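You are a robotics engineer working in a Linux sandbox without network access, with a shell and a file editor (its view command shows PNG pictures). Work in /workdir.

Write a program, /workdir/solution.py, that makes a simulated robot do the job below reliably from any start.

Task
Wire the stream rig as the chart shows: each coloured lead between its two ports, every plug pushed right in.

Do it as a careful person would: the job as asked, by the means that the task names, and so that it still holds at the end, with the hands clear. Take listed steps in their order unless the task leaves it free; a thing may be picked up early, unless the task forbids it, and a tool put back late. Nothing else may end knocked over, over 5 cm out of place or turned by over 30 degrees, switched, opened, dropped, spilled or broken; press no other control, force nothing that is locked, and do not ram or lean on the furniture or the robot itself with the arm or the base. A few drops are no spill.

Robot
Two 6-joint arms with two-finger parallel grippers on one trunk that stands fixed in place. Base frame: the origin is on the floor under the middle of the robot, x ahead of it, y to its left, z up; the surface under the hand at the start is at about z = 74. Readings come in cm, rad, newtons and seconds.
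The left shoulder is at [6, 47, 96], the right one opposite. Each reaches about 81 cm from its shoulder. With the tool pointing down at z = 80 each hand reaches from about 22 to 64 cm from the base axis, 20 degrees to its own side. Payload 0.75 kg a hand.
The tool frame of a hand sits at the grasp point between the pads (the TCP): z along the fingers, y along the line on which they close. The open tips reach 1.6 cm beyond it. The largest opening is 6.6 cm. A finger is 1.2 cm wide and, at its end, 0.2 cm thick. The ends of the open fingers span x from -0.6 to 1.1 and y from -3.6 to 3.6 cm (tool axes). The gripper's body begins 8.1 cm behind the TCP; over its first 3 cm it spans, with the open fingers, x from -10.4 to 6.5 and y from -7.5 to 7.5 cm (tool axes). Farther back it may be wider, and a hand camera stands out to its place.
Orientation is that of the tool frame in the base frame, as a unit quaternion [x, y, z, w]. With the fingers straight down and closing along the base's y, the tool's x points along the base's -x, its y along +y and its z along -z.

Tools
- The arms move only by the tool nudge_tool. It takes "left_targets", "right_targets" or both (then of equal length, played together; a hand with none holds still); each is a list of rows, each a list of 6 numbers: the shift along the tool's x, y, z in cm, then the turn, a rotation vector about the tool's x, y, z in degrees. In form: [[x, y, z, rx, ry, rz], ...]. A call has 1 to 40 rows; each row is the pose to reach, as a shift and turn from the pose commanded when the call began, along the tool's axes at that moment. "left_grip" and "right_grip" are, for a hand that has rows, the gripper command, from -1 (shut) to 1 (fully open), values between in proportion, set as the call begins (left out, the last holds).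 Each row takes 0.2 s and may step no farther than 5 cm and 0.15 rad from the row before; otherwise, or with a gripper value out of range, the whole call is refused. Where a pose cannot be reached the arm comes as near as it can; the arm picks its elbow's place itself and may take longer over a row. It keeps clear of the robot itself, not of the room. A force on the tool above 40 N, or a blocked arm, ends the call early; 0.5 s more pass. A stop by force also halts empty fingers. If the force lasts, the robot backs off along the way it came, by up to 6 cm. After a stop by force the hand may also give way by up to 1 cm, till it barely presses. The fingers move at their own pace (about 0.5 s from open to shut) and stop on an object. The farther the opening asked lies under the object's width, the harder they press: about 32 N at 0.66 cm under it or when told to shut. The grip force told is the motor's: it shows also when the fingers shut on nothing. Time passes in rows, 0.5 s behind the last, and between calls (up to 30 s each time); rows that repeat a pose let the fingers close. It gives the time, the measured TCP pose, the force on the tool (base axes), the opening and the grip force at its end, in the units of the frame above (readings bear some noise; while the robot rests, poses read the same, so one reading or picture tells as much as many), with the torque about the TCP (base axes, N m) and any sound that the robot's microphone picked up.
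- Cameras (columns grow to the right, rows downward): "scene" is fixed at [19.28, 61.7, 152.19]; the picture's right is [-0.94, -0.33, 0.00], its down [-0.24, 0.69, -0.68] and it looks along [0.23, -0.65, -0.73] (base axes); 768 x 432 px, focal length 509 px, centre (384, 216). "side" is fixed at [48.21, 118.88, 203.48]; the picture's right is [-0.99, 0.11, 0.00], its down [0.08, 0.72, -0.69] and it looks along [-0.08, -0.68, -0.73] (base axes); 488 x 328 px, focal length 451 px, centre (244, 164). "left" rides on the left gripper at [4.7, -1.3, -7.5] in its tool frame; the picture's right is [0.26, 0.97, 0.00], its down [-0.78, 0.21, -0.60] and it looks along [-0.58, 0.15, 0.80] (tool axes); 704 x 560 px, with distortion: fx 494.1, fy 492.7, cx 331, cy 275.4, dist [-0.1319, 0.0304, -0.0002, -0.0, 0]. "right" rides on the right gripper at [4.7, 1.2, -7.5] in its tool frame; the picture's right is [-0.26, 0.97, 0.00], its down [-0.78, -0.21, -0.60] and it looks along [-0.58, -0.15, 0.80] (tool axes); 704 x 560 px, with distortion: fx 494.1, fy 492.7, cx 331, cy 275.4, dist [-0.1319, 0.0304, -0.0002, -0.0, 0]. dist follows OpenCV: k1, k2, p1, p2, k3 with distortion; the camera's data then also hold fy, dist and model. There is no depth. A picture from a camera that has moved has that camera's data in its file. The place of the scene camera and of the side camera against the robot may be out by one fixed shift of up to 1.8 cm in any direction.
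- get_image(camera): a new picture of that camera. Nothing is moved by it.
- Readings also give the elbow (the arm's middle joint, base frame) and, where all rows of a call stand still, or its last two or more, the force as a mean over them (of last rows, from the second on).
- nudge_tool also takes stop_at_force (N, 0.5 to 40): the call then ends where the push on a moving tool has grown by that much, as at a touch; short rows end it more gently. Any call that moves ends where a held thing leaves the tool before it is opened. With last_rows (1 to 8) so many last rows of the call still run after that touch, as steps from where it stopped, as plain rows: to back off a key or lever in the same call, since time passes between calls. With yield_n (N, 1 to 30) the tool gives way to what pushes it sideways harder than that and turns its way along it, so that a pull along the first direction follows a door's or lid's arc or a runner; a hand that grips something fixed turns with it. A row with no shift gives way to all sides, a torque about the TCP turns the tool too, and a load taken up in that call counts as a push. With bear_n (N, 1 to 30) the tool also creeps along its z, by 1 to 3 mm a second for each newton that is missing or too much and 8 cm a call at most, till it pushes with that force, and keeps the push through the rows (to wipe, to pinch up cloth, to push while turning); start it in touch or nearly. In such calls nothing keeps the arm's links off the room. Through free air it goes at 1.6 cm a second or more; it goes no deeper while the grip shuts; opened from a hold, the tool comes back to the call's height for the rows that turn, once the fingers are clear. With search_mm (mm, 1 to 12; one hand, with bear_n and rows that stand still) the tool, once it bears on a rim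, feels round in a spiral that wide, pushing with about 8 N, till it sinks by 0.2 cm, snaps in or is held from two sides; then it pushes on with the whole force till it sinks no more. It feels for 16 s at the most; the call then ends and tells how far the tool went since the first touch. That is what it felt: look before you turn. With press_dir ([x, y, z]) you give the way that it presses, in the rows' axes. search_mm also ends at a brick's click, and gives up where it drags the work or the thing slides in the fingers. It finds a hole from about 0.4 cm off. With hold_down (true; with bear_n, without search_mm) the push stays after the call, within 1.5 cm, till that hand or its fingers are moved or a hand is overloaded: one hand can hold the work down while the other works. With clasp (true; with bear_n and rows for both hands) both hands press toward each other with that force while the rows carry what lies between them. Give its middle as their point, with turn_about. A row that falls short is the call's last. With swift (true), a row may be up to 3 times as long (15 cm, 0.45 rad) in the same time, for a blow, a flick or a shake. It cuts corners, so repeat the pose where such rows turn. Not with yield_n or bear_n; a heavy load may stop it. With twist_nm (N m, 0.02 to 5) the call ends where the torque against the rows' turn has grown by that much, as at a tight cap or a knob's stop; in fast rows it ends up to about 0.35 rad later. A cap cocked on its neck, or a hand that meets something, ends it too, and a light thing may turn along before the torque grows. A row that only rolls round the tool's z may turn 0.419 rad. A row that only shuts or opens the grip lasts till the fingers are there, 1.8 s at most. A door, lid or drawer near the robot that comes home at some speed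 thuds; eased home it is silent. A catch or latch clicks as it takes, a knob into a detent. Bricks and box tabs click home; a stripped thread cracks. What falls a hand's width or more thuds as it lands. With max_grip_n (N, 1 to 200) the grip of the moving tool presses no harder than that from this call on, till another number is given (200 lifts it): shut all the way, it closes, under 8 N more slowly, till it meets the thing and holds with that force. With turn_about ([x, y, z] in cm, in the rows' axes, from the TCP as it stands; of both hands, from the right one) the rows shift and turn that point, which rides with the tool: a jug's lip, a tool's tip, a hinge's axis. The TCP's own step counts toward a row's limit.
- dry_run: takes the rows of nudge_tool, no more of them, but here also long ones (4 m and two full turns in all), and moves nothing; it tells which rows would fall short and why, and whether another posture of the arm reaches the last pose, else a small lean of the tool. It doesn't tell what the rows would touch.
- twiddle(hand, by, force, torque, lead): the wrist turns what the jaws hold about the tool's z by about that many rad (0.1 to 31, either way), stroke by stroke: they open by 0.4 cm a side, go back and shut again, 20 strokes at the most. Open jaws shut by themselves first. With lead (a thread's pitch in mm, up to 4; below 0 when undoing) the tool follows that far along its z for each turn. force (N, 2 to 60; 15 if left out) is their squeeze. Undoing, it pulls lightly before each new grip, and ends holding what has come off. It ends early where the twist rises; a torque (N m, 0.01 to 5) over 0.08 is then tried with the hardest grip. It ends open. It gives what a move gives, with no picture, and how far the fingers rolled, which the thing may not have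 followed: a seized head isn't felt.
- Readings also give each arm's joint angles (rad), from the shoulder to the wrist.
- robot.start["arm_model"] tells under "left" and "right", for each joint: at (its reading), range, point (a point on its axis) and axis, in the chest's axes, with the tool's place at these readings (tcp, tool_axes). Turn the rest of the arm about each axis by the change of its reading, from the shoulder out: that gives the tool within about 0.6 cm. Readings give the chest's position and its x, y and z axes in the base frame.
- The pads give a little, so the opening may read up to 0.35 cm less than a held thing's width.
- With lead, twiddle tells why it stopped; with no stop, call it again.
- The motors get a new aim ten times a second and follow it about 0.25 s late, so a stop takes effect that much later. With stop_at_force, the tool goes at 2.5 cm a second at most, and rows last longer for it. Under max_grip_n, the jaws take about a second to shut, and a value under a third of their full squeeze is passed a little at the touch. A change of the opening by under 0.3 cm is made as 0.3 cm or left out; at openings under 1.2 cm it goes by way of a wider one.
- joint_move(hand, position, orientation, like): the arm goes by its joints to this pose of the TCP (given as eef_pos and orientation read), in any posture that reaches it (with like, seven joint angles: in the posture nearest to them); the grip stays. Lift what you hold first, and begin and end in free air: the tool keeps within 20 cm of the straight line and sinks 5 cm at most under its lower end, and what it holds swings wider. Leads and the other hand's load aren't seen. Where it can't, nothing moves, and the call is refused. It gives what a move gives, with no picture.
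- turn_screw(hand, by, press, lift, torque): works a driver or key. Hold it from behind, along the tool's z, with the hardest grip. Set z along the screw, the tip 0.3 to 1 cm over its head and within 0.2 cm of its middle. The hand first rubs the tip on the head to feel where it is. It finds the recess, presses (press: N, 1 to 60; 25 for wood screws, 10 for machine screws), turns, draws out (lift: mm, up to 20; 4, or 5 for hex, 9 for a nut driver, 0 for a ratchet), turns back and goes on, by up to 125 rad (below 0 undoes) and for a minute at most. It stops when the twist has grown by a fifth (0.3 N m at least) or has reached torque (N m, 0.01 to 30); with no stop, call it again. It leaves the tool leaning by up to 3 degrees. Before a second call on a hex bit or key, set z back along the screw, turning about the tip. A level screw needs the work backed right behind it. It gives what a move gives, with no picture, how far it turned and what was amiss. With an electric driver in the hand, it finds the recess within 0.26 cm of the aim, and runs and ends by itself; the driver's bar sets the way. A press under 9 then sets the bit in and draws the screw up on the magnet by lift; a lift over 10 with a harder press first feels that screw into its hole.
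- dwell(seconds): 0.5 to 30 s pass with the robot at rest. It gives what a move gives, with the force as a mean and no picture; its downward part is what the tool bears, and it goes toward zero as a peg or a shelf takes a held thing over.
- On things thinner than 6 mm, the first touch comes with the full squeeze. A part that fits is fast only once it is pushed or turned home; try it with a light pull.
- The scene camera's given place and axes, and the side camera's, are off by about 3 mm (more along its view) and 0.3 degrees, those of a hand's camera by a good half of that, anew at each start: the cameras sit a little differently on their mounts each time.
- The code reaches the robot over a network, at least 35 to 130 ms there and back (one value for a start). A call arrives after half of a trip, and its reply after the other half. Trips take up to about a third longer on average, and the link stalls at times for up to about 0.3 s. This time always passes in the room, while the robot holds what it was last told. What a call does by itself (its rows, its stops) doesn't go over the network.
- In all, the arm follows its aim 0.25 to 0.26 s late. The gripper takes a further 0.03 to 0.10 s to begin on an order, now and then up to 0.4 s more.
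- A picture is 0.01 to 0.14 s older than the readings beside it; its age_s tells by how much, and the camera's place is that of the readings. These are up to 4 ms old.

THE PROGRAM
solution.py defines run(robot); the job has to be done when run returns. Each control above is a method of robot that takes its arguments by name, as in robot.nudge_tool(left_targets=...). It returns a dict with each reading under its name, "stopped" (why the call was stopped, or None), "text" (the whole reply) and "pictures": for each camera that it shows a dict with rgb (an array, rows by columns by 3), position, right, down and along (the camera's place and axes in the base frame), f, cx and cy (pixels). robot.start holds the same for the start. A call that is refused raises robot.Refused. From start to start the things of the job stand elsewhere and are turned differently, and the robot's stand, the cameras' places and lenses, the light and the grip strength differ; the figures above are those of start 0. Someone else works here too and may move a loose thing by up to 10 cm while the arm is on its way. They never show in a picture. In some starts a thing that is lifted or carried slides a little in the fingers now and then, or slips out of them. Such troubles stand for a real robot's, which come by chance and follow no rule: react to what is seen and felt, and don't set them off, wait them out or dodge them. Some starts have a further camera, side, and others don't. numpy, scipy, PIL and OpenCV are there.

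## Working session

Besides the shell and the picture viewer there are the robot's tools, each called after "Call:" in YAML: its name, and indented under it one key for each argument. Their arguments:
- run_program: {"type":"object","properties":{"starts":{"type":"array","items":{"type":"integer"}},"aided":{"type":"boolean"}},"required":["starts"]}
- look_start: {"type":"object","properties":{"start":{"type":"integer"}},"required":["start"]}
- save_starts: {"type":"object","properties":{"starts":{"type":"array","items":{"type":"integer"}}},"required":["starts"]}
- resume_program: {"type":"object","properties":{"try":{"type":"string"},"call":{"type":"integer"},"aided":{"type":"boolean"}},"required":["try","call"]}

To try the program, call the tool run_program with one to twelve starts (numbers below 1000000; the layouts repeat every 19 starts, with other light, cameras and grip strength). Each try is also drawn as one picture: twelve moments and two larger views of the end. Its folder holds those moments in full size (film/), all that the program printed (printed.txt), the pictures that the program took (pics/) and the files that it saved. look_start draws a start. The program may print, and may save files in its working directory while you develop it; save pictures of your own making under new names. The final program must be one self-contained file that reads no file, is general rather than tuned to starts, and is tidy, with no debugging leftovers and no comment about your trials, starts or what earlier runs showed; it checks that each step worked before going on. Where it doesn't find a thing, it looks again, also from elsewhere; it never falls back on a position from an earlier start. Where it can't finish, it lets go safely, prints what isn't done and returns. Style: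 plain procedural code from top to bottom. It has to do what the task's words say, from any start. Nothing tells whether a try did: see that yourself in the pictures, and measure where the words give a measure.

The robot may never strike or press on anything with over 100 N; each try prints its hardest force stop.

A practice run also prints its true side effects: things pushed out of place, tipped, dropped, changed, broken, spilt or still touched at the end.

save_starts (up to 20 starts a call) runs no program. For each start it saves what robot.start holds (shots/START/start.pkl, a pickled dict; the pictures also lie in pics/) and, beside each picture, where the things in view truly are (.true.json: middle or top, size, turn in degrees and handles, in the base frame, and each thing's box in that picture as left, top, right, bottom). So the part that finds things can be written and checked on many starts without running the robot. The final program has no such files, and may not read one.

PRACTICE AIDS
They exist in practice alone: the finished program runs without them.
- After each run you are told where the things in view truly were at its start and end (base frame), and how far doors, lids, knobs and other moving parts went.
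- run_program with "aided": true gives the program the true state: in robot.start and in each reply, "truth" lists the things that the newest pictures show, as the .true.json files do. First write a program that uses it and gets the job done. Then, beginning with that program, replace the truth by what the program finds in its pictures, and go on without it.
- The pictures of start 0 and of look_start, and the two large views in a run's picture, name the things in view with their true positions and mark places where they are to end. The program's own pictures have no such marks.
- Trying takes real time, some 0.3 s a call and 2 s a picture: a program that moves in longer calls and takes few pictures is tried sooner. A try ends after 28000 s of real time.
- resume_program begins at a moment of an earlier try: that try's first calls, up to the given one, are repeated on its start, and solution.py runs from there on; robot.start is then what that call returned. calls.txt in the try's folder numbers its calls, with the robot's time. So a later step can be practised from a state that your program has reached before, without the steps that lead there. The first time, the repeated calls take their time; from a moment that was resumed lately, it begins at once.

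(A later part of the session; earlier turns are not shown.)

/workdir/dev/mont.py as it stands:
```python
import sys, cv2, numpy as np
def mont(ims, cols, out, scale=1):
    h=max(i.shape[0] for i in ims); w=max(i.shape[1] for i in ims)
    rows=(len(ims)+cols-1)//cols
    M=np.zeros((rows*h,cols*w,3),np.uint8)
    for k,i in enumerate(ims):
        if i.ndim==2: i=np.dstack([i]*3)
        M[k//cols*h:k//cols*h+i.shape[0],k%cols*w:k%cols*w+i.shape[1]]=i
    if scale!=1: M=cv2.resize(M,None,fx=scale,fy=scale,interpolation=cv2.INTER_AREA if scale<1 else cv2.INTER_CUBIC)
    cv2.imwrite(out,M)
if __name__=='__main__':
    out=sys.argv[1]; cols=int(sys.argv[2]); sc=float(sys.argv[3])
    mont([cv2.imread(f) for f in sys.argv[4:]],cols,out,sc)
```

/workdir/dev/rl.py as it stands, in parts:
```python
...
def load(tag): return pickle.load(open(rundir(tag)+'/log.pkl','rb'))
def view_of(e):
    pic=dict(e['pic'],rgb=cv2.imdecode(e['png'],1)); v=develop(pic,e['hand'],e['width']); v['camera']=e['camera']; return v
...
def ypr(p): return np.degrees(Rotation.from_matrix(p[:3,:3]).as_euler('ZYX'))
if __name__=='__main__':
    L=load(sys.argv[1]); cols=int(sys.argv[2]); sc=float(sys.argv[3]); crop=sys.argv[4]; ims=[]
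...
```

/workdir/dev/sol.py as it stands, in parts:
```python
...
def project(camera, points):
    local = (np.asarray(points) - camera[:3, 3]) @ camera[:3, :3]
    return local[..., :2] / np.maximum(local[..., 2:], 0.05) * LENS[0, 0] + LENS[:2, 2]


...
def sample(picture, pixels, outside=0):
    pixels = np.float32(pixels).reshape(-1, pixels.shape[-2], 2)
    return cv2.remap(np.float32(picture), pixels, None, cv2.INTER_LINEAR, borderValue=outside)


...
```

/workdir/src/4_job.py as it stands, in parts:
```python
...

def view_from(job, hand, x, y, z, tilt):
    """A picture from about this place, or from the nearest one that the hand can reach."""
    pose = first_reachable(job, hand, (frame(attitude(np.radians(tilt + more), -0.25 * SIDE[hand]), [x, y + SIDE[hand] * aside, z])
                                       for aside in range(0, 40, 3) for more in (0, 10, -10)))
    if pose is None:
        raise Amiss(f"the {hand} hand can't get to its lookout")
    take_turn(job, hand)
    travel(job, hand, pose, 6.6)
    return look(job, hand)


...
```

View /workdir/view/a.png

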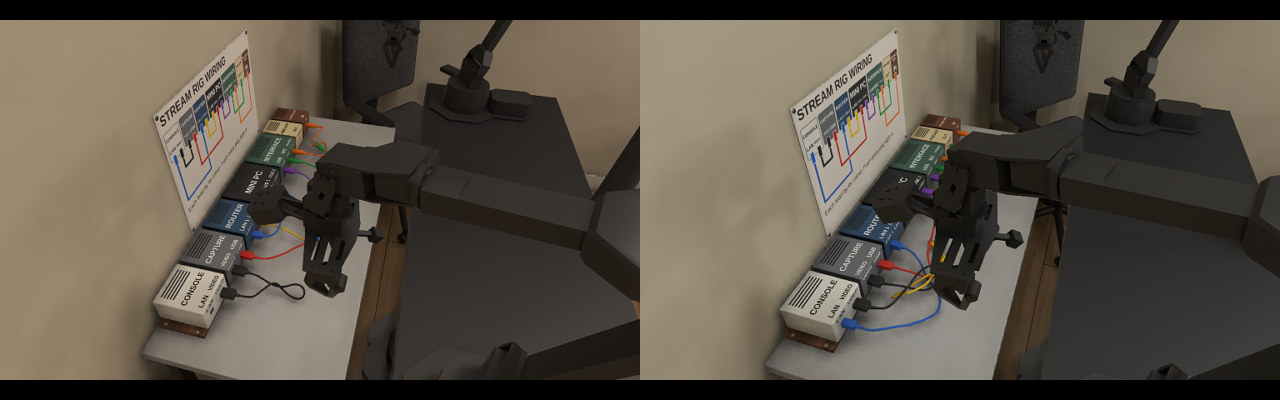

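```bash
cd /workdir; cat > dev/ins.py <<'EOF'
import sys,re,glob
f=sorted(glob.glob('/workdir/runs/*'+sys.argv[1]))[-1]+'/trace.txt'; a,b=float(sys.argv[2]),float(sys.argv[3]); t=0
pat=sys.argv[4] if len(sys.argv)>4 else '.'
for l in open(f):
    m=re.match(r'\s+([\d.]+) ',l) or re.match(r'== (\d+)s',l)
    if m: t=float(m.group(1))
    if a<=t<=b and not l.startswith('   loose') and re.search(pat,l): print(re.sub(r' +',' ',l.rstrip()).replace('connect/','').replace('[ ','[')[:190])
EOF
python3 dev/ins.py start17 27 75 'push_in|held|!!|=='; python3 dev/ins.py start17 93 163 'push_in|held|!!|=='; python3 dev/ins.py start17 265 380 'push_in|held|!!|=='
```

```text
== 27s connect orange [-4.54 -25.91 0.74] [23. 0. -0.] port 13 -34.3
 43.0 r push_in/go [-8.54 -34.23 13.19] [-1. -0. 10.] F [7. 4. -2.] w 1.33 | tip [-3.88 -34.27 12.11] [-0.5 -0.3 -0. ]
 44.8 r push_in/go [-8.04 -34. 5.86] [-0. -0. 9.] F [-2. -1. 2.] w 1.33 | tip [-3.39 -34.02 4.72] [-0.3 0.4 -0.2]
 46.0 r push_in/go [-6.06 -33.92 5.55] [1. 0. 10.] F [-6. -1. 2.] w 1.33 | tip [-1.4 -33.88 4.43] [0.5 0. 0.4]
 pic 11 r push_in/see_held/look marks 5 True [-0.01 0.03 0. ]
 held at [-4.45 -33.96 4.5 ] ypr [0.4 0.3 0.5] match 1.00 seen 0.51 shift [-0.02 -0.12 0.04] [-0.1 0.4 0. ]
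 47.6 r push_in/go [-5.75 -34.28 5. ] [-0. -0. 10.] F [-5. -2. 1.] w 1.33 | tip [-1.1 -34.41 3.94] [-0.1 0. -0.1]
 48.6 r push_in/go [-5. -34.13 5.08] [0. -0. 11.] F [-6. -1. 1.] w 1.33 | tip [-0.35 -34.25 4.05] [0. -0.3 -0.1]
 49.4 r push_in/go [-4.73 -34.25 5.18] [0. 0. 10.] F [-6. -2. 1.] w 1.33 | tip [-0.09 -34.36 4.1 ] [0.1 0.1 0.2]
 50.6 r push_in/press [-4.01 -34.24 5.12] [-0. 0. 10.] F [-6. -1. -0.] w 1.33 | tip [0.63 -34.37 4.04] [-0.2 0.3 0.1]
 52.6 r push_in/press [-3.19 -34.17 4.71] [-0. -1. 7.] F [-32. -9. 16.] w 1.35 | tip [1.39 -34.34 3.4 ] [-0.4 3.2 -0.9]
 53.8 r push_in/press [-3.02 -34.16 4.64] [-0. -1. 7.] F [-32. -7. 15.] w 1.35 | tip [1.56 -34.33 3.34] [-0.4 3. -0.8]
 55.0 r push_in/press [-2.82 -34.16 4.55] [-0. -1. 8.] F [-33. -5. 13.] w 1.35 | tip [1.78 -34.34 3.29] [-0.6 2.5 -0.9]
 56.2 r push_in/press [-2.68 -34.15 4.53] [-0. -1. 8.] F [-34. -6. 9.] w 1.35 | tip [1.91 -34.32 3.29] [-0.4 2.2 -0.8]
 57.4 r push_in/press [-1.73 -34.24 4.8 ] [0. -1. 10.] F [-23. -2. -0.] w 1.33 | tip [2.9 -34.36 3.71] [0.2 0.4 -0.6]
 58.6 r push_in/press [-1.25 -34.24 4.82] [0. -0. 11.] F [-21. 1. -6.] w 1.33 | tip [3.4 -34.35 3.78] [0.2 -0.3 -0.4]
 59.9 r push_in/press [-1.15 -34.23 4.8 ] [0. -0. 11.] F [-27. -0. -4.] w 1.33 | tip [3.5 -34.35 3.79] [0.1 -0.7 -0.4]
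 pic 12 r push_in/see_held/look marks 2 False [0. 0. 0.]
 held at [-0.41 -34.33 4.04] ypr [-0.1 1.8 -0.4] match 1.00 seen 0.57 shift [-0.88 -0.01 0.3 ] [-0.1 2.5 -0.1]
 61.8 r push_in/go [-1.18 -34.24 4.83] [0. -1. 11.] F [-11. -4. -6.] w 1.33 | tip [2.59 -34.38 3.96] [-0.2 2.1 -0.6]
 63.4 r push_in/go [-4.7 -34.23 4.55] [-0. -1. 11.] F [6. 2. -4.] w 1.33 | tip [-0.93 -34.39 3.69] [-0.3 2. -1. ]
 64.4 r push_in/go [-6.94 -33.83 5.69] [0. 0. 12.] F [6. 3. -4.] w 1.33 | tip [-3.15 -33.94 4.94] [0.3 0.3 0.4]
 65.8 r push_in/go [-5.76 -34.11 5. ] [0. -0. 13.] F [-5. -1. 2.] w 1.33 | tip [-1.95 -34.25 4.29] [-0.1 -0.4 -0.2]
 pic 13 r push_in/see_held/look marks 4 True [-0.01 -0. -0. ]
 held at [-5. -34.21 4.25] ypr [0. 0.4 -0.2] match 1.00 seen 0.57 shift [-0.01 0. -0.01] [-0. 0.8 -0. ]
!! AMISS the orange plug sits too deep in the fingers
== 75s connect yellow [-8.36 -8.48 0.68] [31. -0. -2.] port 5 10.000000000000007
== 93s connect blue [-2.38 34.1 0.69] [28. 0. -2.] port 4 14.400000000000006
 110.0 l push_in/go [-7.07 14.08 12.85] [0. 0. 30.] F [-4. 4. -0.] w 1.4 | tip [-4.16 14.09 11.61] [0. -0.1 0.4]
 111.7 l push_in/go [-6.03 14.12 6.27] [-0. -0. 30.] F [1. -1. 1.] w 1.4 | tip [-3.12 14.11 5.02] [-0.1 -0.2 -0.1]
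 112.9 l push_in/go [-4.39 14.24 5.44] [0. -0. 30.] F [-6. 4. 1.] w 1.4 | tip [-1.48 14.25 4.18] [0.1 -0. -0. ]
 pic 17 l push_in/see_held/look marks 3 True [0.02 -0.01 -0.02]
 held at [-2.63 14.22 4.22] ypr [0.4 -0. -0.1] match 0.98 seen 0.51 shift [-0.04 -0.03 0.05] [0.4 -0. -0.3]
 114.3 l push_in/go [-4.06 14.37 5.38] [-1. 0. 30.] F [-6. 4. 3.] w 1.4 | tip [-1.2 14.34 4.17] [-0.1 0.2 0.1]
 115.4 l push_in/go [-3.3 14.49 5.18] [-0. -0. 30.] F [-5. 4. 3.] w 1.4 | tip [-0.44 14.47 3.96] [0.4 0.2 -0.3]
 116.2 l push_in/go [-3.13 14.46 5.19] [0. 0. 30.] F [-5. 6. 2.] w 1.4 | tip [-0.26 14.45 3.98] [0.5 -0.1 -0. ]
 117.4 l push_in/press [-2.58 14.36 5.25] [-0. 0. 30.] F [-10. 7. 3.] w 1.4 | tip [0.28 14.33 4.03] [0. 0.3 0.1]
 118.4 l push_in/press [-2.15 14.37 5.26] [-0. 0. 30.] F [-15. 10. 8.] w 1.4 | tip [0.7 14.34 4.03] [-0.1 0.4 0.2]
 119.8 l push_in/press [-2.08 14.36 5.26] [-0. 0. 29.] F [-20. 9. 7.] w 1.4 | tip [0.77 14.33 4.02] [0.1 0.7 0. ]
 121.2 l push_in/press [-1.73 14.37 5.26] [-1. 0. 30.] F [-15. 5. 3.] w 1.4 heard: snap | tip [1.13 14.33 4.05] [-0.2 0.1 0.2]
 pic 18 l push_in/see_held/look marks 4 True [-0.03 0.02 0. ]
 held at [0.02 14.38 4.02] ypr [-0.2 -0.3 0.2] match 0.93 seen 0.51 shift [0.02 0.01 0.01] [0.2 -0.4 -0.1]
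 123.0 l push_in/go [-1.72 14.38 5.25] [-0. 0. 30.] F [-10. 8. 2.] w 1.4 | tip [1.16 14.37 4.04] [0.2 -0.1 0.1]
== 127s connect blue [-4.89 38.71 0.72] [28. -0. -0.] port 0 35.2
!! AMISS the blue plug is not where it was seen
== 132s connect black [-9.74 9.41 0.57] [7. -0. 0.] port 2 24.800000000000004
 145.9 l push_in/go [-6.59 24.52 12.93] [0. -1. 15.] F [7. -4. -2.] w 1.98 | tip [-3.98 24.51 11.61] [0.2 0.1 -0.8]
 147.7 l push_in/go [-6.12 24.42 6.04] [-0. -0. 14.] F [-5. 4. 2.] w 1.98 | tip [-3.52 24.41 4.71] [-0. 0.4 -0.2]
 149.1 l push_in/go [-3.91 24.59 5.75] [-0. -0. 15.] F [-6. 3. 2.] w 1.98 | tip [-1.28 24.59 4.46] [-0.1 -0.5 -0. ]
 pic 23 l push_in/see_held/look marks 9 True [0.03 0. -0.06]
 held at [-2.19 24.56 4.52] ypr [-0.3 -3.1 0.1] match 1.00 seen 0.62 shift [-0.03 -0.03 0.13] [-0. -2.7 -0.1]
 150.4 l push_in/go [-3.6 24.64 5.42] [0. -0. 12.] F [-7. 3. 1.] w 1.98 | tip [-1.07 24.61 4.18] [0.1 -0.2 -0.2]
 151.4 l push_in/go [-3.17 24.83 5.31] [0. -0. 12.] F [-7. 2. 1.] w 1.98 | tip [-0.64 24.82 4.06] [0.4 -0.1 -0.3]
 152.4 l push_in/go [-2.75 24.73 5.37] [0. -0. 12.] F [-7. 2. 2.] w 1.98 | tip [-0.22 24.72 4.1 ] [0.2 0.2 -0.1]
 153.6 l push_in/press [-2.3 24.77 5.31] [0. -0. 12.] F [-9. 4. 3.] w 1.98 | tip [0.23 24.74 4.04] [0.1 0.4 -0.2]
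 154.4 l push_in/press [-2.17 24.77 5.32] [0. 0. 11.] F [-16. 5. 9.] w 1.98 | tip [0.34 24.76 4.02] [0.2 1. 0.3]
 155.7 l push_in/press [-1.99 24.74 5.28] [1. 0. 11.] F [-20. 7. 8.] w 1.98 | tip [0.52 24.74 4. ] [0.5 0.8 0.1]
 156.9 l push_in/press [-1.55 24.77 5.27] [0. -0. 12.] F [-12. 2. 4.] w 1.98 heard: snap | tip [0.99 24.75 4.02] [0.2 -0.1 -0.2]
 pic 24 l push_in/see_held/look marks 9 True [-0.01 0.02 -0.07]
 held at [0.08 24.78 4.01] ypr [0.1 -0.8 -0.1] match 0.71 seen 0.62 shift [0. 0.01 0.02] [0.1 -0.6 -0. ]
 158.5 l push_in/go [-1.58 24.79 5.29] [0. 0. 12.] F [-10. 4. 1.] w 1.98 | tip [0.96 24.78 4.06] [0.1 -0.5 0. ]
== 163s connect black [-10.4 14.6 0.59] [7. -0. -1.] port 1 30.8
== 265s connect purple [-4.47 0.13 0.56] [3. 1. 0.] port 9 -10.799999999999995
 283.5 r push_in/go [-7.4 -10.31 13.55] [-1. 1. 40.] F [5. 8. -3.] w 1.57 | tip [-4.01 -10.32 12.25] [-0.6 0. 0.8]
 285.3 r push_in/go [-6.67 -10.65 6.25] [0. -0. 41.] F [0. -1. 2.] w 1.57 | tip [-3.27 -10.65 4.98] [0.1 -0.6 -0.1]
 286.6 r push_in/go [-5.04 -10.53 5.66] [0. -0. 40.] F [-5. -6. 2.] w 1.57 | tip [-1.65 -10.52 4.34] [0.2 0.2 -0.2]
 pic 40 r push_in/see_held/look marks 6 True [0.03 0. -0.01]
 held at [-2.48 -10.49 4.36] ypr [0.2 0.7 0. ] match 1.00 seen 0.40 shift [0.11 -0.05 0.02] [-0. 0.5 0. ]
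 288.0 r push_in/go [-4.5 -10.75 5.35] [-0. 0. 41.] F [-5. -6. 2.] w 1.57 | tip [-0.99 -10.81 4.1 ] [-0.3 -0.3 0.1]
 289.1 r push_in/go [-3.97 -10.82 5.23] [0. -0. 40.] F [-4. -5. 2.] w 1.57 | tip [-0.46 -10.86 3.96] [0.1 0.1 -0.1]
 290.1 r push_in/go [-3.58 -10.83 5.33] [-0. -0. 41.] F [-5. -6. 3.] w 1.57 | tip [-0.07 -10.88 4.07] [-0.1 -0.1 -0. ]
 291.6 r push_in/press [-3.23 -10.77 5.29] [0. -0. 40.] F [-8. -7. 3.] w 1.57 | tip [0.28 -10.8 4.02] [0.3 0.2 -0.3]
 292.7 r push_in/press [-3.14 -10.7 5.29] [-0. -0. 40.] F [-14. -11. 9.] w 1.57 | tip [0.37 -10.76 4.02] [-0.3 0.2 -0.2]
 294.3 r push_in/press [-3.1 -10.69 5.29] [-0. -1. 40.] F [-18. -11. 7.] w 1.57 | tip [0.4 -10.76 4.01] [-0.1 0.4 -0.5]
 296.0 r push_in/press [-2.9 -10.73 5.28] [0. -1. 40.] F [-17. -7. 3.] w 1.57 | tip [0.6 -10.78 4.01] [-0. 0.2 -0.5]
 297.6 r push_in/press [-2.58 -10.82 5.3 ] [1. -1. 41.] F [-13. -1. 0.] w 1.57 heard: snap | tip [0.93 -10.84 4.05] [0.6 -0.2 -0.6]
 pic 41 r push_in/see_held/look marks 7 True [0.04 -0.01 0.03]
 held at [-0.01 -10.81 4.02] ypr [0.6 -0.3 -0.5] match 1.00 seen 0.40 shift [0. 0.01 -0.01] [-0. -0.2 0.1]
 300.0 r push_in/go [-2.54 -10.83 5.31] [1. -1. 41.] F [-4. -5. 1.] w 1.57 | tip [0.97 -10.84 4.06] [0.6 -0.4 -0.5]
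== 304s connect purple [-4.64 5.38 0.53] [3. 0. 0.] port 8 -4.799999999999995
 323.7 l push_in/go [-7.26 -5.29 12.91] [0. -0. 40.] F [8. -14. -3.] w 1.57 | tip [-4.05 -5.28 11.57] [0.2 -0.1 -0.1]
 325.5 l push_in/go [-6.53 -4.92 6.35] [-0. 0. 40.] F [-6. 8. 3.] w 1.57 | tip [-3.33 -4.94 4.99] [-0.5 0.3 0.1]
 326.8 l push_in/go [-4.67 -5.13 5.76] [0. -0. 41.] F [-7. 12. 2.] w 1.57 | tip [-1.46 -5.13 4.43] [0.2 -0.3 -0.3]
 pic 45 l push_in/see_held/look marks 8 True [0.04 -0.01 0.02]
 held at [-2.37 -5.09 4.47] ypr [0.1 0.4 -0.4] match 1.00 seen 0.56 shift [-0.09 0.03 0.01] [-0.1 0.8 -0.1]
 328.3 l push_in/go [-4.36 -4.94 5.3 ] [0. 0. 41.] F [-6. 11. 3.] w 1.57 | tip [-1.23 -4.9 3.98] [0.1 0.3 -0.1]
 329.4 l push_in/go [-3.75 -4.79 5.46] [0. 0. 41.] F [-7. 12. 3.] w 1.57 | tip [-0.62 -4.75 4.16] [0.1 -0. -0. ]
 330.5 l push_in/go [-3.28 -4.95 5.3 ] [-0. -0. 41.] F [-3. 5. 2.] w 1.57 | tip [-0.15 -4.94 4. ] [-0.4 -0.1 -0.1]
 331.9 l push_in/press [-3.15 -4.99 5.27] [-0. 0. 41.] F [-12. 13. 2.] w 1.57 | tip [-0.02 -4.97 3.96] [-0.2 0. -0. ]
 pic 46 l push_in/see_held/look marks 5 True [0.03 -0. 0.04]
 held at [-0.93 -4.96 4.01] ypr [-0.2 0.2 0. ] match 1.00 seen 0.56 shift [-0.04 -0. 0.01] [-0. 0.3 -0.1]
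 333.3 l push_in/go [-3.16 -5.02 5.26] [0. 0. 41.] F [-0. -2. 2.] w 1.57 | tip [-0.06 -4.98 3.96] [0.1 0.3 0.2]
 334.3 l push_in/go [-4.46 -4.96 4.58] [0. 0. 41.] F [8. -14. -4.] w 1.57 | tip [-1.37 -4.93 3.27] [-0.1 0.4 0.3]
 335.3 l push_in/go [-6.3 -5.15 6.27] [0. 0. 41.] F [9. -13. -4.] w 1.57 | tip [-3.2 -5.11 4.99] [0.1 -0.1 -0. ]
 336.7 l push_in/go [-4.59 -4.95 5.94] [-0. -0. 41.] F [-6. 10. 2.] w 1.57 | tip [-1.49 -4.95 4.67] [-0.3 -0.1 -0.5]
 pic 47 l push_in/see_held/look marks 7 True [0.04 -0.01 0.04]
 held at [-2.34 -4.91 4.68] ypr [-0.2 -0.2 -0.4] match 1.00 seen 0.56 shift [0. -0. -0.] [0. -0. -0.]
 338.4 l push_in/go [-4.11 -4.97 5.49] [-0. 0. 41.] F [-7. 12. 2.] w 1.57 | tip [-1.01 -4.95 4.2 ] [-0.1 -0. -0.1]
 339.4 l push_in/go [-3.6 -4.72 5.25] [0. 0. 41.] F [-7. 11. 3.] w 1.57 | tip [-0.49 -4.67 3.96] [0.2 0.1 0.2]
 340.3 l push_in/go [-3.4 -5.05 5.33] [0. 0. 41.] F [-8. 12. 2.] w 1.57 | tip [-0.3 -5.02 4.05] [-0. -0.1 0.1]
 341.9 l push_in/press [-3.04 -4.88 5.32] [-0. 0. 41.] F [-8. 8. 4.] w 1.57 | tip [0.06 -4.88 4.02] [-0.4 0.2 -0. ]
 pic 48 l push_in/see_held/look marks 5 True [0.03 0.02 0.01]
 held at [-0.81 -4.84 4.04] ypr [-0.4 0.2 -0. ] match 1.00 seen 0.56 shift [0. 0. -0.01] [0. 0. -0.]
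 343.3 l push_in/go [-3.01 -4.9 5.27] [-0. -0. 41.] F [3. -8. 5.] w 1.57 | tip [0.09 -4.88 3.97] [-0.2 0.1 -0.4]
 344.3 l push_in/go [-4.28 -4.74 4.68] [-1. 0. 40.] F [9. -14. -5.] w 1.57 | tip [-1.19 -4.73 3.34] [-0.6 0.8 0. ]
 345.3 l push_in/go [-6.49 -5.12 6.2 ] [-0. 0. 41.] F [8. -12. -5.] w 1.57 | tip [-3.38 -5.09 4.91] [-0.1 -0.1 0.1]
 346.7 l push_in/go [-4.5 -4.68 6.03] [1. -0. 41.] F [-7. 10. 2.] w 1.57 | tip [-1.39 -4.62 4.75] [0.4 -0.2 -0.3]
 pic 49 l push_in/see_held/look marks 7 True [0.05 -0.01 0.02]
 held at [-2.25 -4.63 4.8 ] ypr [0.5 -0.7 -0.2] match 1.00 seen 0.56 shift [-0.01 0. 0.01] [0.1 -0.3 -0. ]
 348.4 l push_in/go [-4.08 -5.27 5.52] [-0. -0. 41.] F [-4. 8. 3.] w 1.57 | tip [-0.99 -5.25 4.23] [-0.1 0. -0.4]
 349.8 l push_in/go [-3.87 -4.73 4.87] [-0. 1. 41.] F [-7. 11. 3.] w 1.57 | tip [-0.79 -4.7 3.56] [-0.2 0.3 0.4]
 351.2 l push_in/go [-3.22 -4.95 5.71] [-0. 0. 41.] F [-8. 11. 2.] w 1.57 | tip [-0.14 -4.92 4.41] [-0.1 0.1 -0.1]
 352.6 l push_in/press [-2.96 -4.96 5.4 ] [1. 0. 41.] F [-15. 15. 4.] w 1.57 | tip [0.13 -4.9 4.1 ] [0.6 0.1 -0.2]
 pic 50 l push_in/see_held/look marks 6 True [0. 0.03 0.01]
 held at [-0.75 -4.85 4.05] ypr [0.6 1.3 -0.2] match 1.00 seen 0.56 shift [0.01 0.01 -0.05] [0. 1.2 -0. ]
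 354.1 l push_in/go [-2.97 -4.96 5.35] [1. -0. 41.] F [-4. 6. 3.] w 1.57 | tip [0.14 -4.88 4. ] [0.8 0.9 -0.3]
 355.2 l push_in/go [-4.21 -4.79 4.73] [1. -0. 41.] F [8. -14. -5.] w 1.57 | tip [-1.11 -4.71 3.36] [0.8 1.3 -0.3]
 356.2 l push_in/go [-6.43 -5.34 6.24] [0. 0. 42.] F [8. -13. -4.] w 1.57 | tip [-3.3 -5.29 4.94] [0.1 0. 0. ]
 357.6 l push_in/go [-4.52 -4.93 5.98] [0. 0. 42.] F [-7. 10. 3.] w 1.57 | tip [-1.38 -4.89 4.7 ] [0.1 -0.3 -0.2]
 pic 51 l push_in/see_held/look marks 7 True [0.03 -0.02 -0. ]
 held at [-2.24 -4.86 4.75] ypr [0.3 -0.4 -0.3] match 1.00 seen 0.56 shift [-0.02 -0. 0.02] [0.1 -0.1 -0.1]
 359.3 l push_in/go [-4.1 -4.89 5.47] [-0. 0. 42.] F [-7. 12. 3.] w 1.57 | tip [-1. -4.85 4.17] [-0. 0.2 0.1]
 360.3 l push_in/go [-3.78 -4.98 5.25] [-0. 0. 42.] F [-6. 9. 3.] w 1.57 | tip [-0.68 -4.95 3.96] [-0.1 0.2 0. ]
 361.3 l push_in/go [-3.38 -4.85 5.19] [-0. 0. 42.] F [-8. 10. 4.] w 1.57 | tip [-0.27 -4.81 3.91] [0.1 0. -0.1]
 362.9 l push_in/press [-3.08 -4.91 5.18] [-1. 0. 42.] F [-5. 2. 3.] w 1.57 | tip [0.03 -4.9 3.91] [-0.5 -0.1 0.1]
 pic 52 l push_in/see_held/look marks 4 True [-0.01 -0.02 0.04]
 held at [-0.84 -4.87 4.01] ypr [-0.4 -2.1 0.2] match 1.00 seen 0.56 shift [0.01 0. 0.06] [0.1 -1.9 -0. ]
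 364.3 l push_in/go [-3.08 -4.91 5.19] [-0. 0. 42.] F [4. -8. 2.] w 1.57 | tip [0.04 -4.88 4.01] [-0.2 -2.1 -0.1]
 365.3 l push_in/go [-4.31 -4.74 4.55] [-1. 1. 42.] F [9. -14. -5.] w 1.57 | tip [-1.2 -4.71 3.34] [-0.4 -1.6 0.5]
!! AMISS the purple plug did not go into MINI PC USB 2
== 380s connect yellow [-12.39 -7.56 0.7 ] [-75. 0. -0.] port 6 4.000000000000005
```

```bash
cd /workdir; python3 dev/ins.py start17 463 690 'press|held|!!|=='; echo; python3 dev/ins.py start5 100 204 'press|held|!!|=='; python3 dev/ins.py start5 707 758 'press|held|!!|=='
```

```text
== 463s connect green [-16.77 -31.62 0.74] [28. 0. -0.] port 10 -15.199999999999996
 pic 66 r push_in/see_held/look marks 3 True [0. -0.01 -0.04]
 held at [-4.88 -15.11 4.13] ypr [-0.2 0.1 0.2] match 0.98 seen 0.50 shift [-0.01 -0.04 -0.03] [-0.3 -0.3 -0. ]
 484.9 r push_in/press [-3.97 -15.21 5.15] [0. -0. 10.] F [-8. -5. 0.] w 1.35 | tip [0.77 -15.24 4.06] [0. -0.4 -0. ]
 487.2 r push_in/press [-3.32 -15.02 4.87] [-1. -1. 7.] F [4. 4. 6.] w 1.35 stopped in row 7 (right hand): the force on the tool passed its limit at 40 N (t | tip [1.37 -15.2 3.56] [-1.5 2.3
 489.6 r push_in/press [-3.26 -15.01 4.85] [-1. -1. 7.] F [-26. -12. 14.] w 1.35 | tip [1.42 -15.14 3.52] [-0.9 2.5 -1.1]
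 490.7 r push_in/press [-3.3 -15.04 4.85] [-1. -1. 7.] F [3. 2. 5.] w 1.35 stopped in row 3 (right hand): the force on the tool passed its limit at 40 N (t | tip [1.39 -15.19 3.53] [-1.1 2.5
 494.7 r push_in/press [-3.24 -15.05 4.83] [-1. -1. 7.] F [3. 2. 5.] w 1.35 stopped in row 17 (right hand): the force on the tool passed its limit at 40 N ( | tip [1.45 -15.19 3.51] [-1. 2.4
 499.4 r push_in/press [-3.03 -15.09 4.79] [-1. -1. 8.] F [4. 5. 5.] w 1.35 stopped in row 21 (right hand): the force on the tool passed its limit at 40 N ( | tip [1.67 -15.21 3.5 ] [-0.9 1.
 505.0 r push_in/press [-1.21 -15.25 5.02] [1. -0. 11.] F [-24. -3. -4.] w 1.36 | tip [3.55 -15.23 4.01] [0.7 -1.3 -0.4]
 506.7 r push_in/press [-1.05 -15.26 5.03] [1. -0. 11.] F [-28. -3. -3.] w 1.36 heard: snap | tip [3.72 -15.23 4.03] [0.8 -1.4 -0.3]
 pic 67 r push_in/see_held/look marks 1 False [0. 0. 0.]
 held at [0.06 -15.23 4.04] ypr [0.4 0.8 -0.1] match 1.00 seen 0.54 shift [-0.64 -0. 0.1 ] [0.1 2.3 -0. ]
== 515s connect green [-14.86 -35.48 0.73] [32. -0. -0.] port 12 -26.499999999999993
!! AMISS stopped in row 2 (right hand): the force on the tool passed its limit at 41 N (the readings are from after the stop); the commanded pose is now the measured one
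== 528s connect green [-14.27 -32.07 0.67] [-69. -1. -0.] port 12 -26.499999999999993
!! AMISS stopped in row 2 (right hand): the force on the tool passed its limit at 40 N (the readings are from after the stop); the commanded pose is now the measured one
== 534s connect orange [-10.12 -28.25 0.81] [-60. 1. -0.] port 11 -19.599999999999994
 pic 73 r push_in/see_held/look marks 6 True [0.05 -0.02 -0. ]
 held at [-4.81 -19.32 4.15] ypr [-0.4 -0.5 -0.1] match 0.98 seen 0.48 shift [0.11 -0.05 -0.01] [-0.4 -0.6 0. ]
 552.9 r push_in/press [-4.38 -19.57 5.14] [0. 0. 15.] F [-6. -4. 0.] w 1.36 | tip [0.52 -19.64 4.04] [-0.3 -0. 0.1]
 554.9 r push_in/press [-2.93 -19.47 4.96] [-1. -1. 13.] F [-25. -14. 13.] w 1.36 | tip [1.95 -19.61 3.74] [-1. 1.4 -0.6]
 556.3 r push_in/press [-2.89 -19.47 4.93] [-0. -1. 12.] F [-30. -13. 14.] w 1.36 | tip [1.97 -19.59 3.66] [-0.8 2. -0.6]
 557.7 r push_in/press [-2.87 -19.47 4.92] [-0. -1. 13.] F [-30. -13. 12.] w 1.36 | tip [1.99 -19.6 3.66] [-0.9 1.9 -0.7]
 559.1 r push_in/press [-2.56 -19.49 4.81] [-0. -1. 13.] F [-29. -9. 8.] w 1.36 | tip [2.31 -19.6 3.6 ] [-0.7 1.3 -0.5]
 560.5 r push_in/press [-1.5 -19.63 4.95] [1. -0. 15.] F [-19. -3. -4.] w 1.35 | tip [3.41 -19.65 3.88] [0.3 -0.3 -0.1]
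 561.9 r push_in/press [-1.34 -19.62 4.99] [1. 0. 15.] F [-20. 2. -3.] w 1.35 heard: snap | tip [3.58 -19.63 3.96] [0.3 -0.8 0. ]
 pic 74 r push_in/see_held/look marks 4 True [0.01 -0.02 -0.01]
 held at [0.12 -19.63 4.04] ypr [0.4 0.6 0.1] match 1.00 seen 0.51 shift [-0.47 0.01 0.15] [0.2 1.3 -0. ]
== 569s connect orange [-12.65 -30.68 0.77] [-59. 0. -0.] port 13 -34.3
 pic 77 r push_in/see_held/look marks 4 True [0.03 0.02 -0. ]
 held at [-4.33 -33.8 4.5 ] ypr [0.3 -0. 0.5] match 1.00 seen 0.46 shift [0.1 -0.03 0.03] [-0. 0.3 -0. ]
 591.5 r push_in/press [-4.48 -34.36 5.08] [0. -0. 15.] F [-6. -1. 1.] w 1.33 | tip [0.46 -34.37 4.02] [0.3 0.1 -0. ]
 593.5 r push_in/press [-3.49 -34.26 4.75] [-0. -1. 13.] F [-31. -8. 18.] w 1.33 | tip [1.41 -34.31 3.52] [-0.2 2.2 -0.5]
 594.8 r push_in/press [-3.31 -34.25 4.62] [-0. -1. 13.] F [-31. -6. 14.] w 1.33 | tip [1.58 -34.31 3.36] [-0.3 2.5 -0.6]
 596.0 r push_in/press [-3.17 -34.27 4.56] [-0. -1. 13.] F [-34. -7. 11.] w 1.33 | tip [1.72 -34.33 3.31] [-0.3 2.4 -0.6]
 597.2 r push_in/press [-2.91 -34.25 4.54] [-0. -0. 13.] F [-30. -4. 8.] w 1.33 | tip [2. -34.31 3.34] [-0.3 1.8 -0.4]
 598.4 r push_in/press [-2.07 -34.32 4.83] [1. -0. 15.] F [-23. -1. -3.] w 1.4 | tip [2.87 -34.3 3.78] [0.5 0.1 -0.2]
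 599.6 r push_in/press [-1.84 -34.33 4.82] [1. -0. 16.] F [-20. -1. -5.] w 1.36 | tip [3.11 -34.32 3.81] [0.5 -0.4 -0.2]
 600.8 r push_in/press [-1.63 -34.34 4.79] [1. -0. 16.] F [-27. -0. -6.] w 1.36 | tip [3.33 -34.32 3.8 ] [0.6 -0.6 -0.2]
 pic 78 r push_in/see_held/look marks 3 True [0.01 0. -0.02]
 held at [-0.57 -34.32 4.04] ypr [0.4 1. -0.1] match 1.00 seen 0.54 shift [-0.88 -0. 0.28] [-0.1 1.7 -0. ]
!! AMISS stopped in row 4 (right hand): the force on the tool passed its limit at 40 N (the readings are from after the stop); the commanded pose is now the measured one
== 615s connect orange [-9.05 -35.06 0.74] [-45. 0. -0.] port 13 -34.3
 pic 81 r push_in/see_held/look marks 3 True [-0.01 -0.01 -0.03]
 held at [-4.32 -34.18 4.13] ypr [0.2 0.1 0.4] match 1.00 seen 0.47 shift [0.18 -0.03 0.02] [-0.1 0.2 0. ]
 635.3 r push_in/press [-4.46 -34.35 5.1 ] [0. -0. 15.] F [-6. -2. 1.] w 1.33 | tip [0.45 -34.36 4.04] [0.3 0.1 -0. ]
 637.3 r push_in/press [-2.86 -34.28 4.97] [0. -1. 14.] F [-23. -6. 12.] w 1.33 | tip [2.02 -34.31 3.8 ] [0. 1.3 -0.5]
 638.5 r push_in/press [-2.84 -34.27 4.95] [0. -1. 14.] F [-29. -6. 12.] w 1.33 | tip [2.03 -34.31 3.74] [-0. 1.8 -0.7]
 639.7 r push_in/press [-2.83 -34.27 4.93] [0. -1. 14.] F [-34. -6. 11.] w 1.33 | tip [2.04 -34.31 3.72] [-0. 1.8 -0.7]
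 640.9 r push_in/press [-2.6 -34.29 4.93] [0. -0. 14.] F [-31. -4. 10.] w 1.33 | tip [2.29 -34.3 3.76] [0.2 1.3 -0.5]
 642.1 r push_in/press [-1.65 -34.38 5.1 ] [1. -0. 16.] F [-21. 0. -4.] w 1.33 heard: snap | tip [3.27 -34.35 4.07] [0.8 -0.3 -0.1]
 pic 82 r push_in/see_held/look marks 3 True [-0. 0.01 -0.03]
 held at [0.12 -34.34 4.01] ypr [0.7 0.3 -0.1] match 0.98 seen 0.48 shift [-0.11 -0. -0.03] [0. 0.6 -0. ]
== 648s connect green [-12.45 -28.59 0.73] [-68. -0. -0.] port 12 -26.499999999999993
 pic 86 r push_in/see_held/look marks 7 True [0.01 0.01 -0.02]
 held at [-4.28 -25.83 4.32] ypr [0.7 -0.5 0.7] match 0.93 seen 0.47 shift [0.06 0. 0.07] [0.2 0.1 0. ]
 669.4 r push_in/press [-4.44 -26.54 5.04] [0. -0. 15.] F [-8. -2. 1.] w 1.35 | tip [0.41 -26.51 3.94] [0.5 0.1 -0.4]
 671.4 r push_in/press [-3.46 -26.38 4.69] [-0. -1. 13.] F [-32. -13. 17.] w 1.36 | tip [1.35 -26.43 3.39] [-0.3 2.6 -1.3]
 672.6 r push_in/press [-3.37 -26.39 4.65] [-0. -1. 12.] F [-31. -12. 13.] w 1.36 | tip [1.43 -26.43 3.34] [-0.2 2.8 -1.3]
 673.8 r push_in/press [-3.29 -26.37 4.63] [-0. -1. 13.] F [-35. -11. 12.] w 1.36 | tip [1.52 -26.4 3.33] [-0. 2.6 -1.2]
 675.0 r push_in/press [-3.09 -26.38 4.6 ] [-0. -1. 13.] F [-36. -10. 8.] w 1.36 | tip [1.72 -26.4 3.34] [0.1 2.1 -1. ]
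 676.3 r push_in/press [-2.78 -26.41 4.61] [-0. -1. 14.] F [-37. -9. 6.] w 1.4 | tip [2.04 -26.41 3.39] [0.2 1.6 -1.1]
 677.5 r push_in/press [-1.67 -26.53 4.93] [0. -1. 15.] F [-24. -1. -3.] w 1.36 | tip [3.19 -26.49 3.87] [0.7 -0.2 -0.7]
 678.7 r push_in/press [-1.48 -26.5 4.93] [1. -1. 16.] F [-26. -0. -4.] w 1.36 | tip [3.39 -26.45 3.89] [0.9 -0.6 -0.6]
 pic 87 r push_in/see_held/look marks 4 True [0.02 -0.03 -0.02]
 held at [-0.41 -26.53 3.96] ypr [0.9 -1.2 -0.5] match 0.69 seen 0.57 shift [-0.78 -0.02 0.09] [0.1 -0.6 -0. ]
!! AMISS stopped in row 4 (right hand): the force on the tool passed its limit at 40 N (the readings are from after the stop); the commanded pose is now the measured one
!! AMISS stopped in row 4 (right hand): the force on the tool passed its limit at 40 N (the readings are from after the stop); the commanded pose is now the measured one
== 688s connect red [-10.37 16.57 0.54] [2. -0. 2.] port 7 -0.399999999999995

== 100s connect orange [-15.73 -18. 0.75] [17. 0. -0.] port 11 -19.599999999999994
 pic 22 r push_in/see_held/look marks 5 True [0.05 -0.01 -0.08]
 held at [-4.71 -19.55 4.31] ypr [-0.1 -0.5 -0.1] match 1.00 seen 0.51 shift [0.02 -0.17 0.19] [-0.5 -0.5 0. ]
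 123.5 r push_in/press [-4.51 -19.42 4.92] [1. -0. 10.] F [-4. -2. -0.] w 1.35 | tip [0.35 -19.56 4.13] [0.2 -0.1 -0.3]
 125.6 r push_in/press [-2.95 -19.3 4.81] [-0. -1. 8.] F [-21. -13. 10.] w 1.35 | tip [1.89 -19.53 3.9 ] [-0.7 1.4 -0.9]
 127.0 r push_in/press [-2.93 -19.34 4.78] [-0. -1. 8.] F [-28. -13. 10.] w 1.35 | tip [1.9 -19.57 3.85] [-0.7 1.7 -0.9]
 128.4 r push_in/press [-2.85 -19.44 4.77] [0. -1. 8.] F [-24. -9. 8.] w 1.35 | tip [1.98 -19.65 3.85] [-0.5 1.6 -1.1]
 129.9 r push_in/press [-2.75 -19.45 4.76] [-0. -1. 8.] F [-29. -8. 10.] w 1.35 | tip [2.09 -19.68 3.85] [-0.7 1.4 -1.2]
 131.2 r push_in/press [-2.75 -19.29 4.76] [0. -1. 8.] F [5. 3. 5.] w 1.35 stopped in row 4 (right hand): the force on the tool passed its limit at 40 N (t | tip [2.09 -19.51 3.85] [-0.5 1.4
 136.2 r push_in/press [-1.67 -19.62 4.86] [1. -1. 10.] F [-25. 0. 2.] w 1.35 heard: snap | tip [3.2 -19.73 4.14] [0.6 -0.8 -0.6]
 pic 23 r push_in/see_held/look marks 4 True [0.01 0.1 -0.09]
 held at [0.05 -19.65 4.05] ypr [1. 0.6 -0.5] match 0.98 seen 0.51 shift [-0.2 0.01 0.05] [0.2 1.2 0. ]
== 144s connect orange [-4.99 -27.74 0.78] [-25. 1. 0.] port 13 -34.3
 pic 26 r push_in/see_held/look marks 4 True [0.02 0.04 -0.1 ]
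 held at [-4.45 -34.03 4.43] ypr [-0.3 -1.1 0.1] match 0.92 seen 0.53 shift [0.01 -0.06 0.09] [-0.6 -0.7 0. ]
 161.9 r push_in/press [-4.32 -34.15 5.1 ] [1. 0. 14.] F [-8. -4. 0.] w 1.35 | tip [0.33 -34.19 4.1 ] [0. 0.1 0.3]
 163.9 r push_in/press [-2.62 -34.19 4.96] [0. -0. 13.] F [-22. -8. 12.] w 1.35 | tip [2.01 -34.27 3.86] [-0.5 1.3 -0.4]
 165.1 r push_in/press [-2.59 -34.22 4.94] [0. -1. 13.] F [-28. -8. 12.] w 1.35 | tip [2.03 -34.32 3.81] [-0.5 1.7 -0.6]
 166.3 r push_in/press [-2.59 -34.25 4.92] [0. -0. 12.] F [-34. -8. 13.] w 1.35 | tip [2.03 -34.33 3.77] [-0.4 2. -0.4]
 167.6 r push_in/press [-2.49 -34.25 4.91] [0. -1. 13.] F [-35. -7. 12.] w 1.35 | tip [2.13 -34.34 3.78] [-0.5 1.7 -0.6]
 169.0 r push_in/press [-1.29 -34.33 5.05] [1. -0. 15.] F [-17. -1. -4.] w 1.35 heard: snap | tip [3.37 -34.37 4.1 ] [0. -0.5 -0.1]
 pic 27 r push_in/see_held/look marks 3 True [0.01 0.04 -0.1 ]
 held at [0.1 -34.34 4.01] ypr [0.2 1.2 0.1] match 0.98 seen 0.55 shift [-0.33 0.01 0.07] [0.3 1.7 0. ]
== 174s connect green [-15.52 -28.87 0.74] [-3. -0. -0.] port 10 -15.199999999999996
 pic 30 r push_in/see_held/look marks 2 False [0. 0. 0.]
!! AMISS the green plug can't be made out in the fingers
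== 204s connect black [-3.04 13.62 0.6 ] [20. -0. 0.] port 1 30.8
== 707s connect green [-13. -27.16 0.75] [-67. 0. -0.] port 12 -26.499999999999993
 pic 103 r push_in/see_held/look marks 5 True [0.01 0.04 -0.03]
 held at [-4.22 -26.23 3.54] ypr [1. 9.5 0.6] match 0.93 seen 0.52 shift [0.25 -0.16 -0.79] [0.3 10.1 0.1]
 730.0 r push_in/press [-4.96 -26.23 5.71] [-0. -0. 25.] F [-5. -4. 3.] w 1.35 | tip [0.49 -26.41 4.18] [-0. 0.1 0. ]
 732.0 r push_in/press [-3.18 -26.26 5.37] [-1. -1. 24.] F [-13. -6. 2.] w 1.35 | tip [2.23 -26.49 3.77] [-0.4 0.9 -0.6]
 733.2 r push_in/press [-3.16 -26.29 5.37] [-1. -1. 24.] F [-18. -8. 4.] w 1.35 | tip [2.25 -26.52 3.75] [-0.4 1.1 -0.5]
 734.5 r push_in/press [-3.14 -26.33 5.37] [-1. -1. 24.] F [-20. -5. 3.] w 1.35 | tip [2.28 -26.56 3.76] [-0.3 1. -0.7]
 735.7 r push_in/press [-2.96 -26.41 5.39] [-0. -1. 24.] F [-21. -4. 0.] w 1.35 | tip [2.46 -26.6 3.82] [0.2 0.6 -0.9]
 736.9 r push_in/press [-2.66 -26.42 5.4 ] [0. -1. 25.] F [-18. -2. -3.] w 1.35 | tip [2.78 -26.6 3.85] [0.3 0.3 -0.8]
 738.1 r push_in/press [-2.44 -26.49 5.4 ] [0. -1. 25.] F [-22. -3. -6.] w 1.35 | tip [3. -26.65 3.88] [0.4 0. -0.6]
 739.4 r push_in/press [-2.32 -26.51 5.41] [0. -1. 25.] F [-26. -3. -5.] w 1.35 | tip [3.12 -26.67 3.89] [0.4 0. -0.6]
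 pic 104 r push_in/see_held/look marks 3 True [-0. 0.14 -0.13]
 held at [-0.09 -26.52 3.94] ypr [0.9 -0. -0.5] match 0.96 seen 0.52 shift [-0.23 0.06 0.21] [0.5 -0.2 -0. ]
== 758s connect black [-10.31 7.57 0.62] [46. 0. 0.] port 2 24.800000000000004
```

```bash
cd /workdir; cat > dev/top.py <<'EOF'
from rl import *
def topview(L,ids,res=.08,z=.5):
    X,Y=np.meshgrid(np.arange(2,-28,-res),np.arange(46,-46,-res),indexing='ij'); P=np.dstack([X,Y,X*0+z]); out=np.zeros(X.shape+(3,),np.float32); best=np.zeros(X.shape)
    for k in ids:
        v=view_of(L[k]); px=np.float32(project(v['camera'],P)); ray=P-v['camera'][:3,3]
        q=(sample(v['free'],px)>.99)*abs(ray[...,2])/np.linalg.norm(ray,axis=2)*((ray@v['camera'][:3,2])>1)
        im=cv2.remap(v['rgb'],px,None,cv2.INTER_LINEAR); im=im*150/np.percentile(im[q>0],70); m=q>best; out[m]=im[m]; best[m]=q[m]
    im=np.uint8(np.clip(out[...,::-1],0,255)).copy()
    for y in range(-40,50,10): cv2.putText(im,str(y),(int((46-y)/res)-8,im.shape[0]-3),0,.45,(0,255,255))
    cv2.putText(im,f"{ids} {L[ids[0]]['clock']:.0f}s",(3,14),0,.5,(0,255,255)); return im
def groups(L):
    G=[]
    for k,e in enumerate(L):
        if 'view_from' in e['tag'] and e['camera'][2,3]>28 and e['camera'][2,2]<-.6:
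            if G and (k-G[-1][-1]<=1 or k<10): G[-1].append(k)
            else: G.append([k])
    return G
if __name__=='__main__':
    L=load(sys.argv[1]); G=groups(L); print(G)
    sel=eval('G['+sys.argv[2]+']') if len(sys.argv)>2 else G
    mont([topview(L,g,.115) for g in sel],2,'/workdir/view/a.png',1)
EOF
cd dev; python3 top.py start5
```

```text
[[2, 4, 6, 8], [20], [31], [34], [41], [51, 52, 53], [55, 56, 57, 58], [61], [71], [82, 83, 84, 85], [90, 91, 92, 93], [98, 99, 100, 101], [106, 107, 108, 109], [111, 112, 113, 114], [123]]
```

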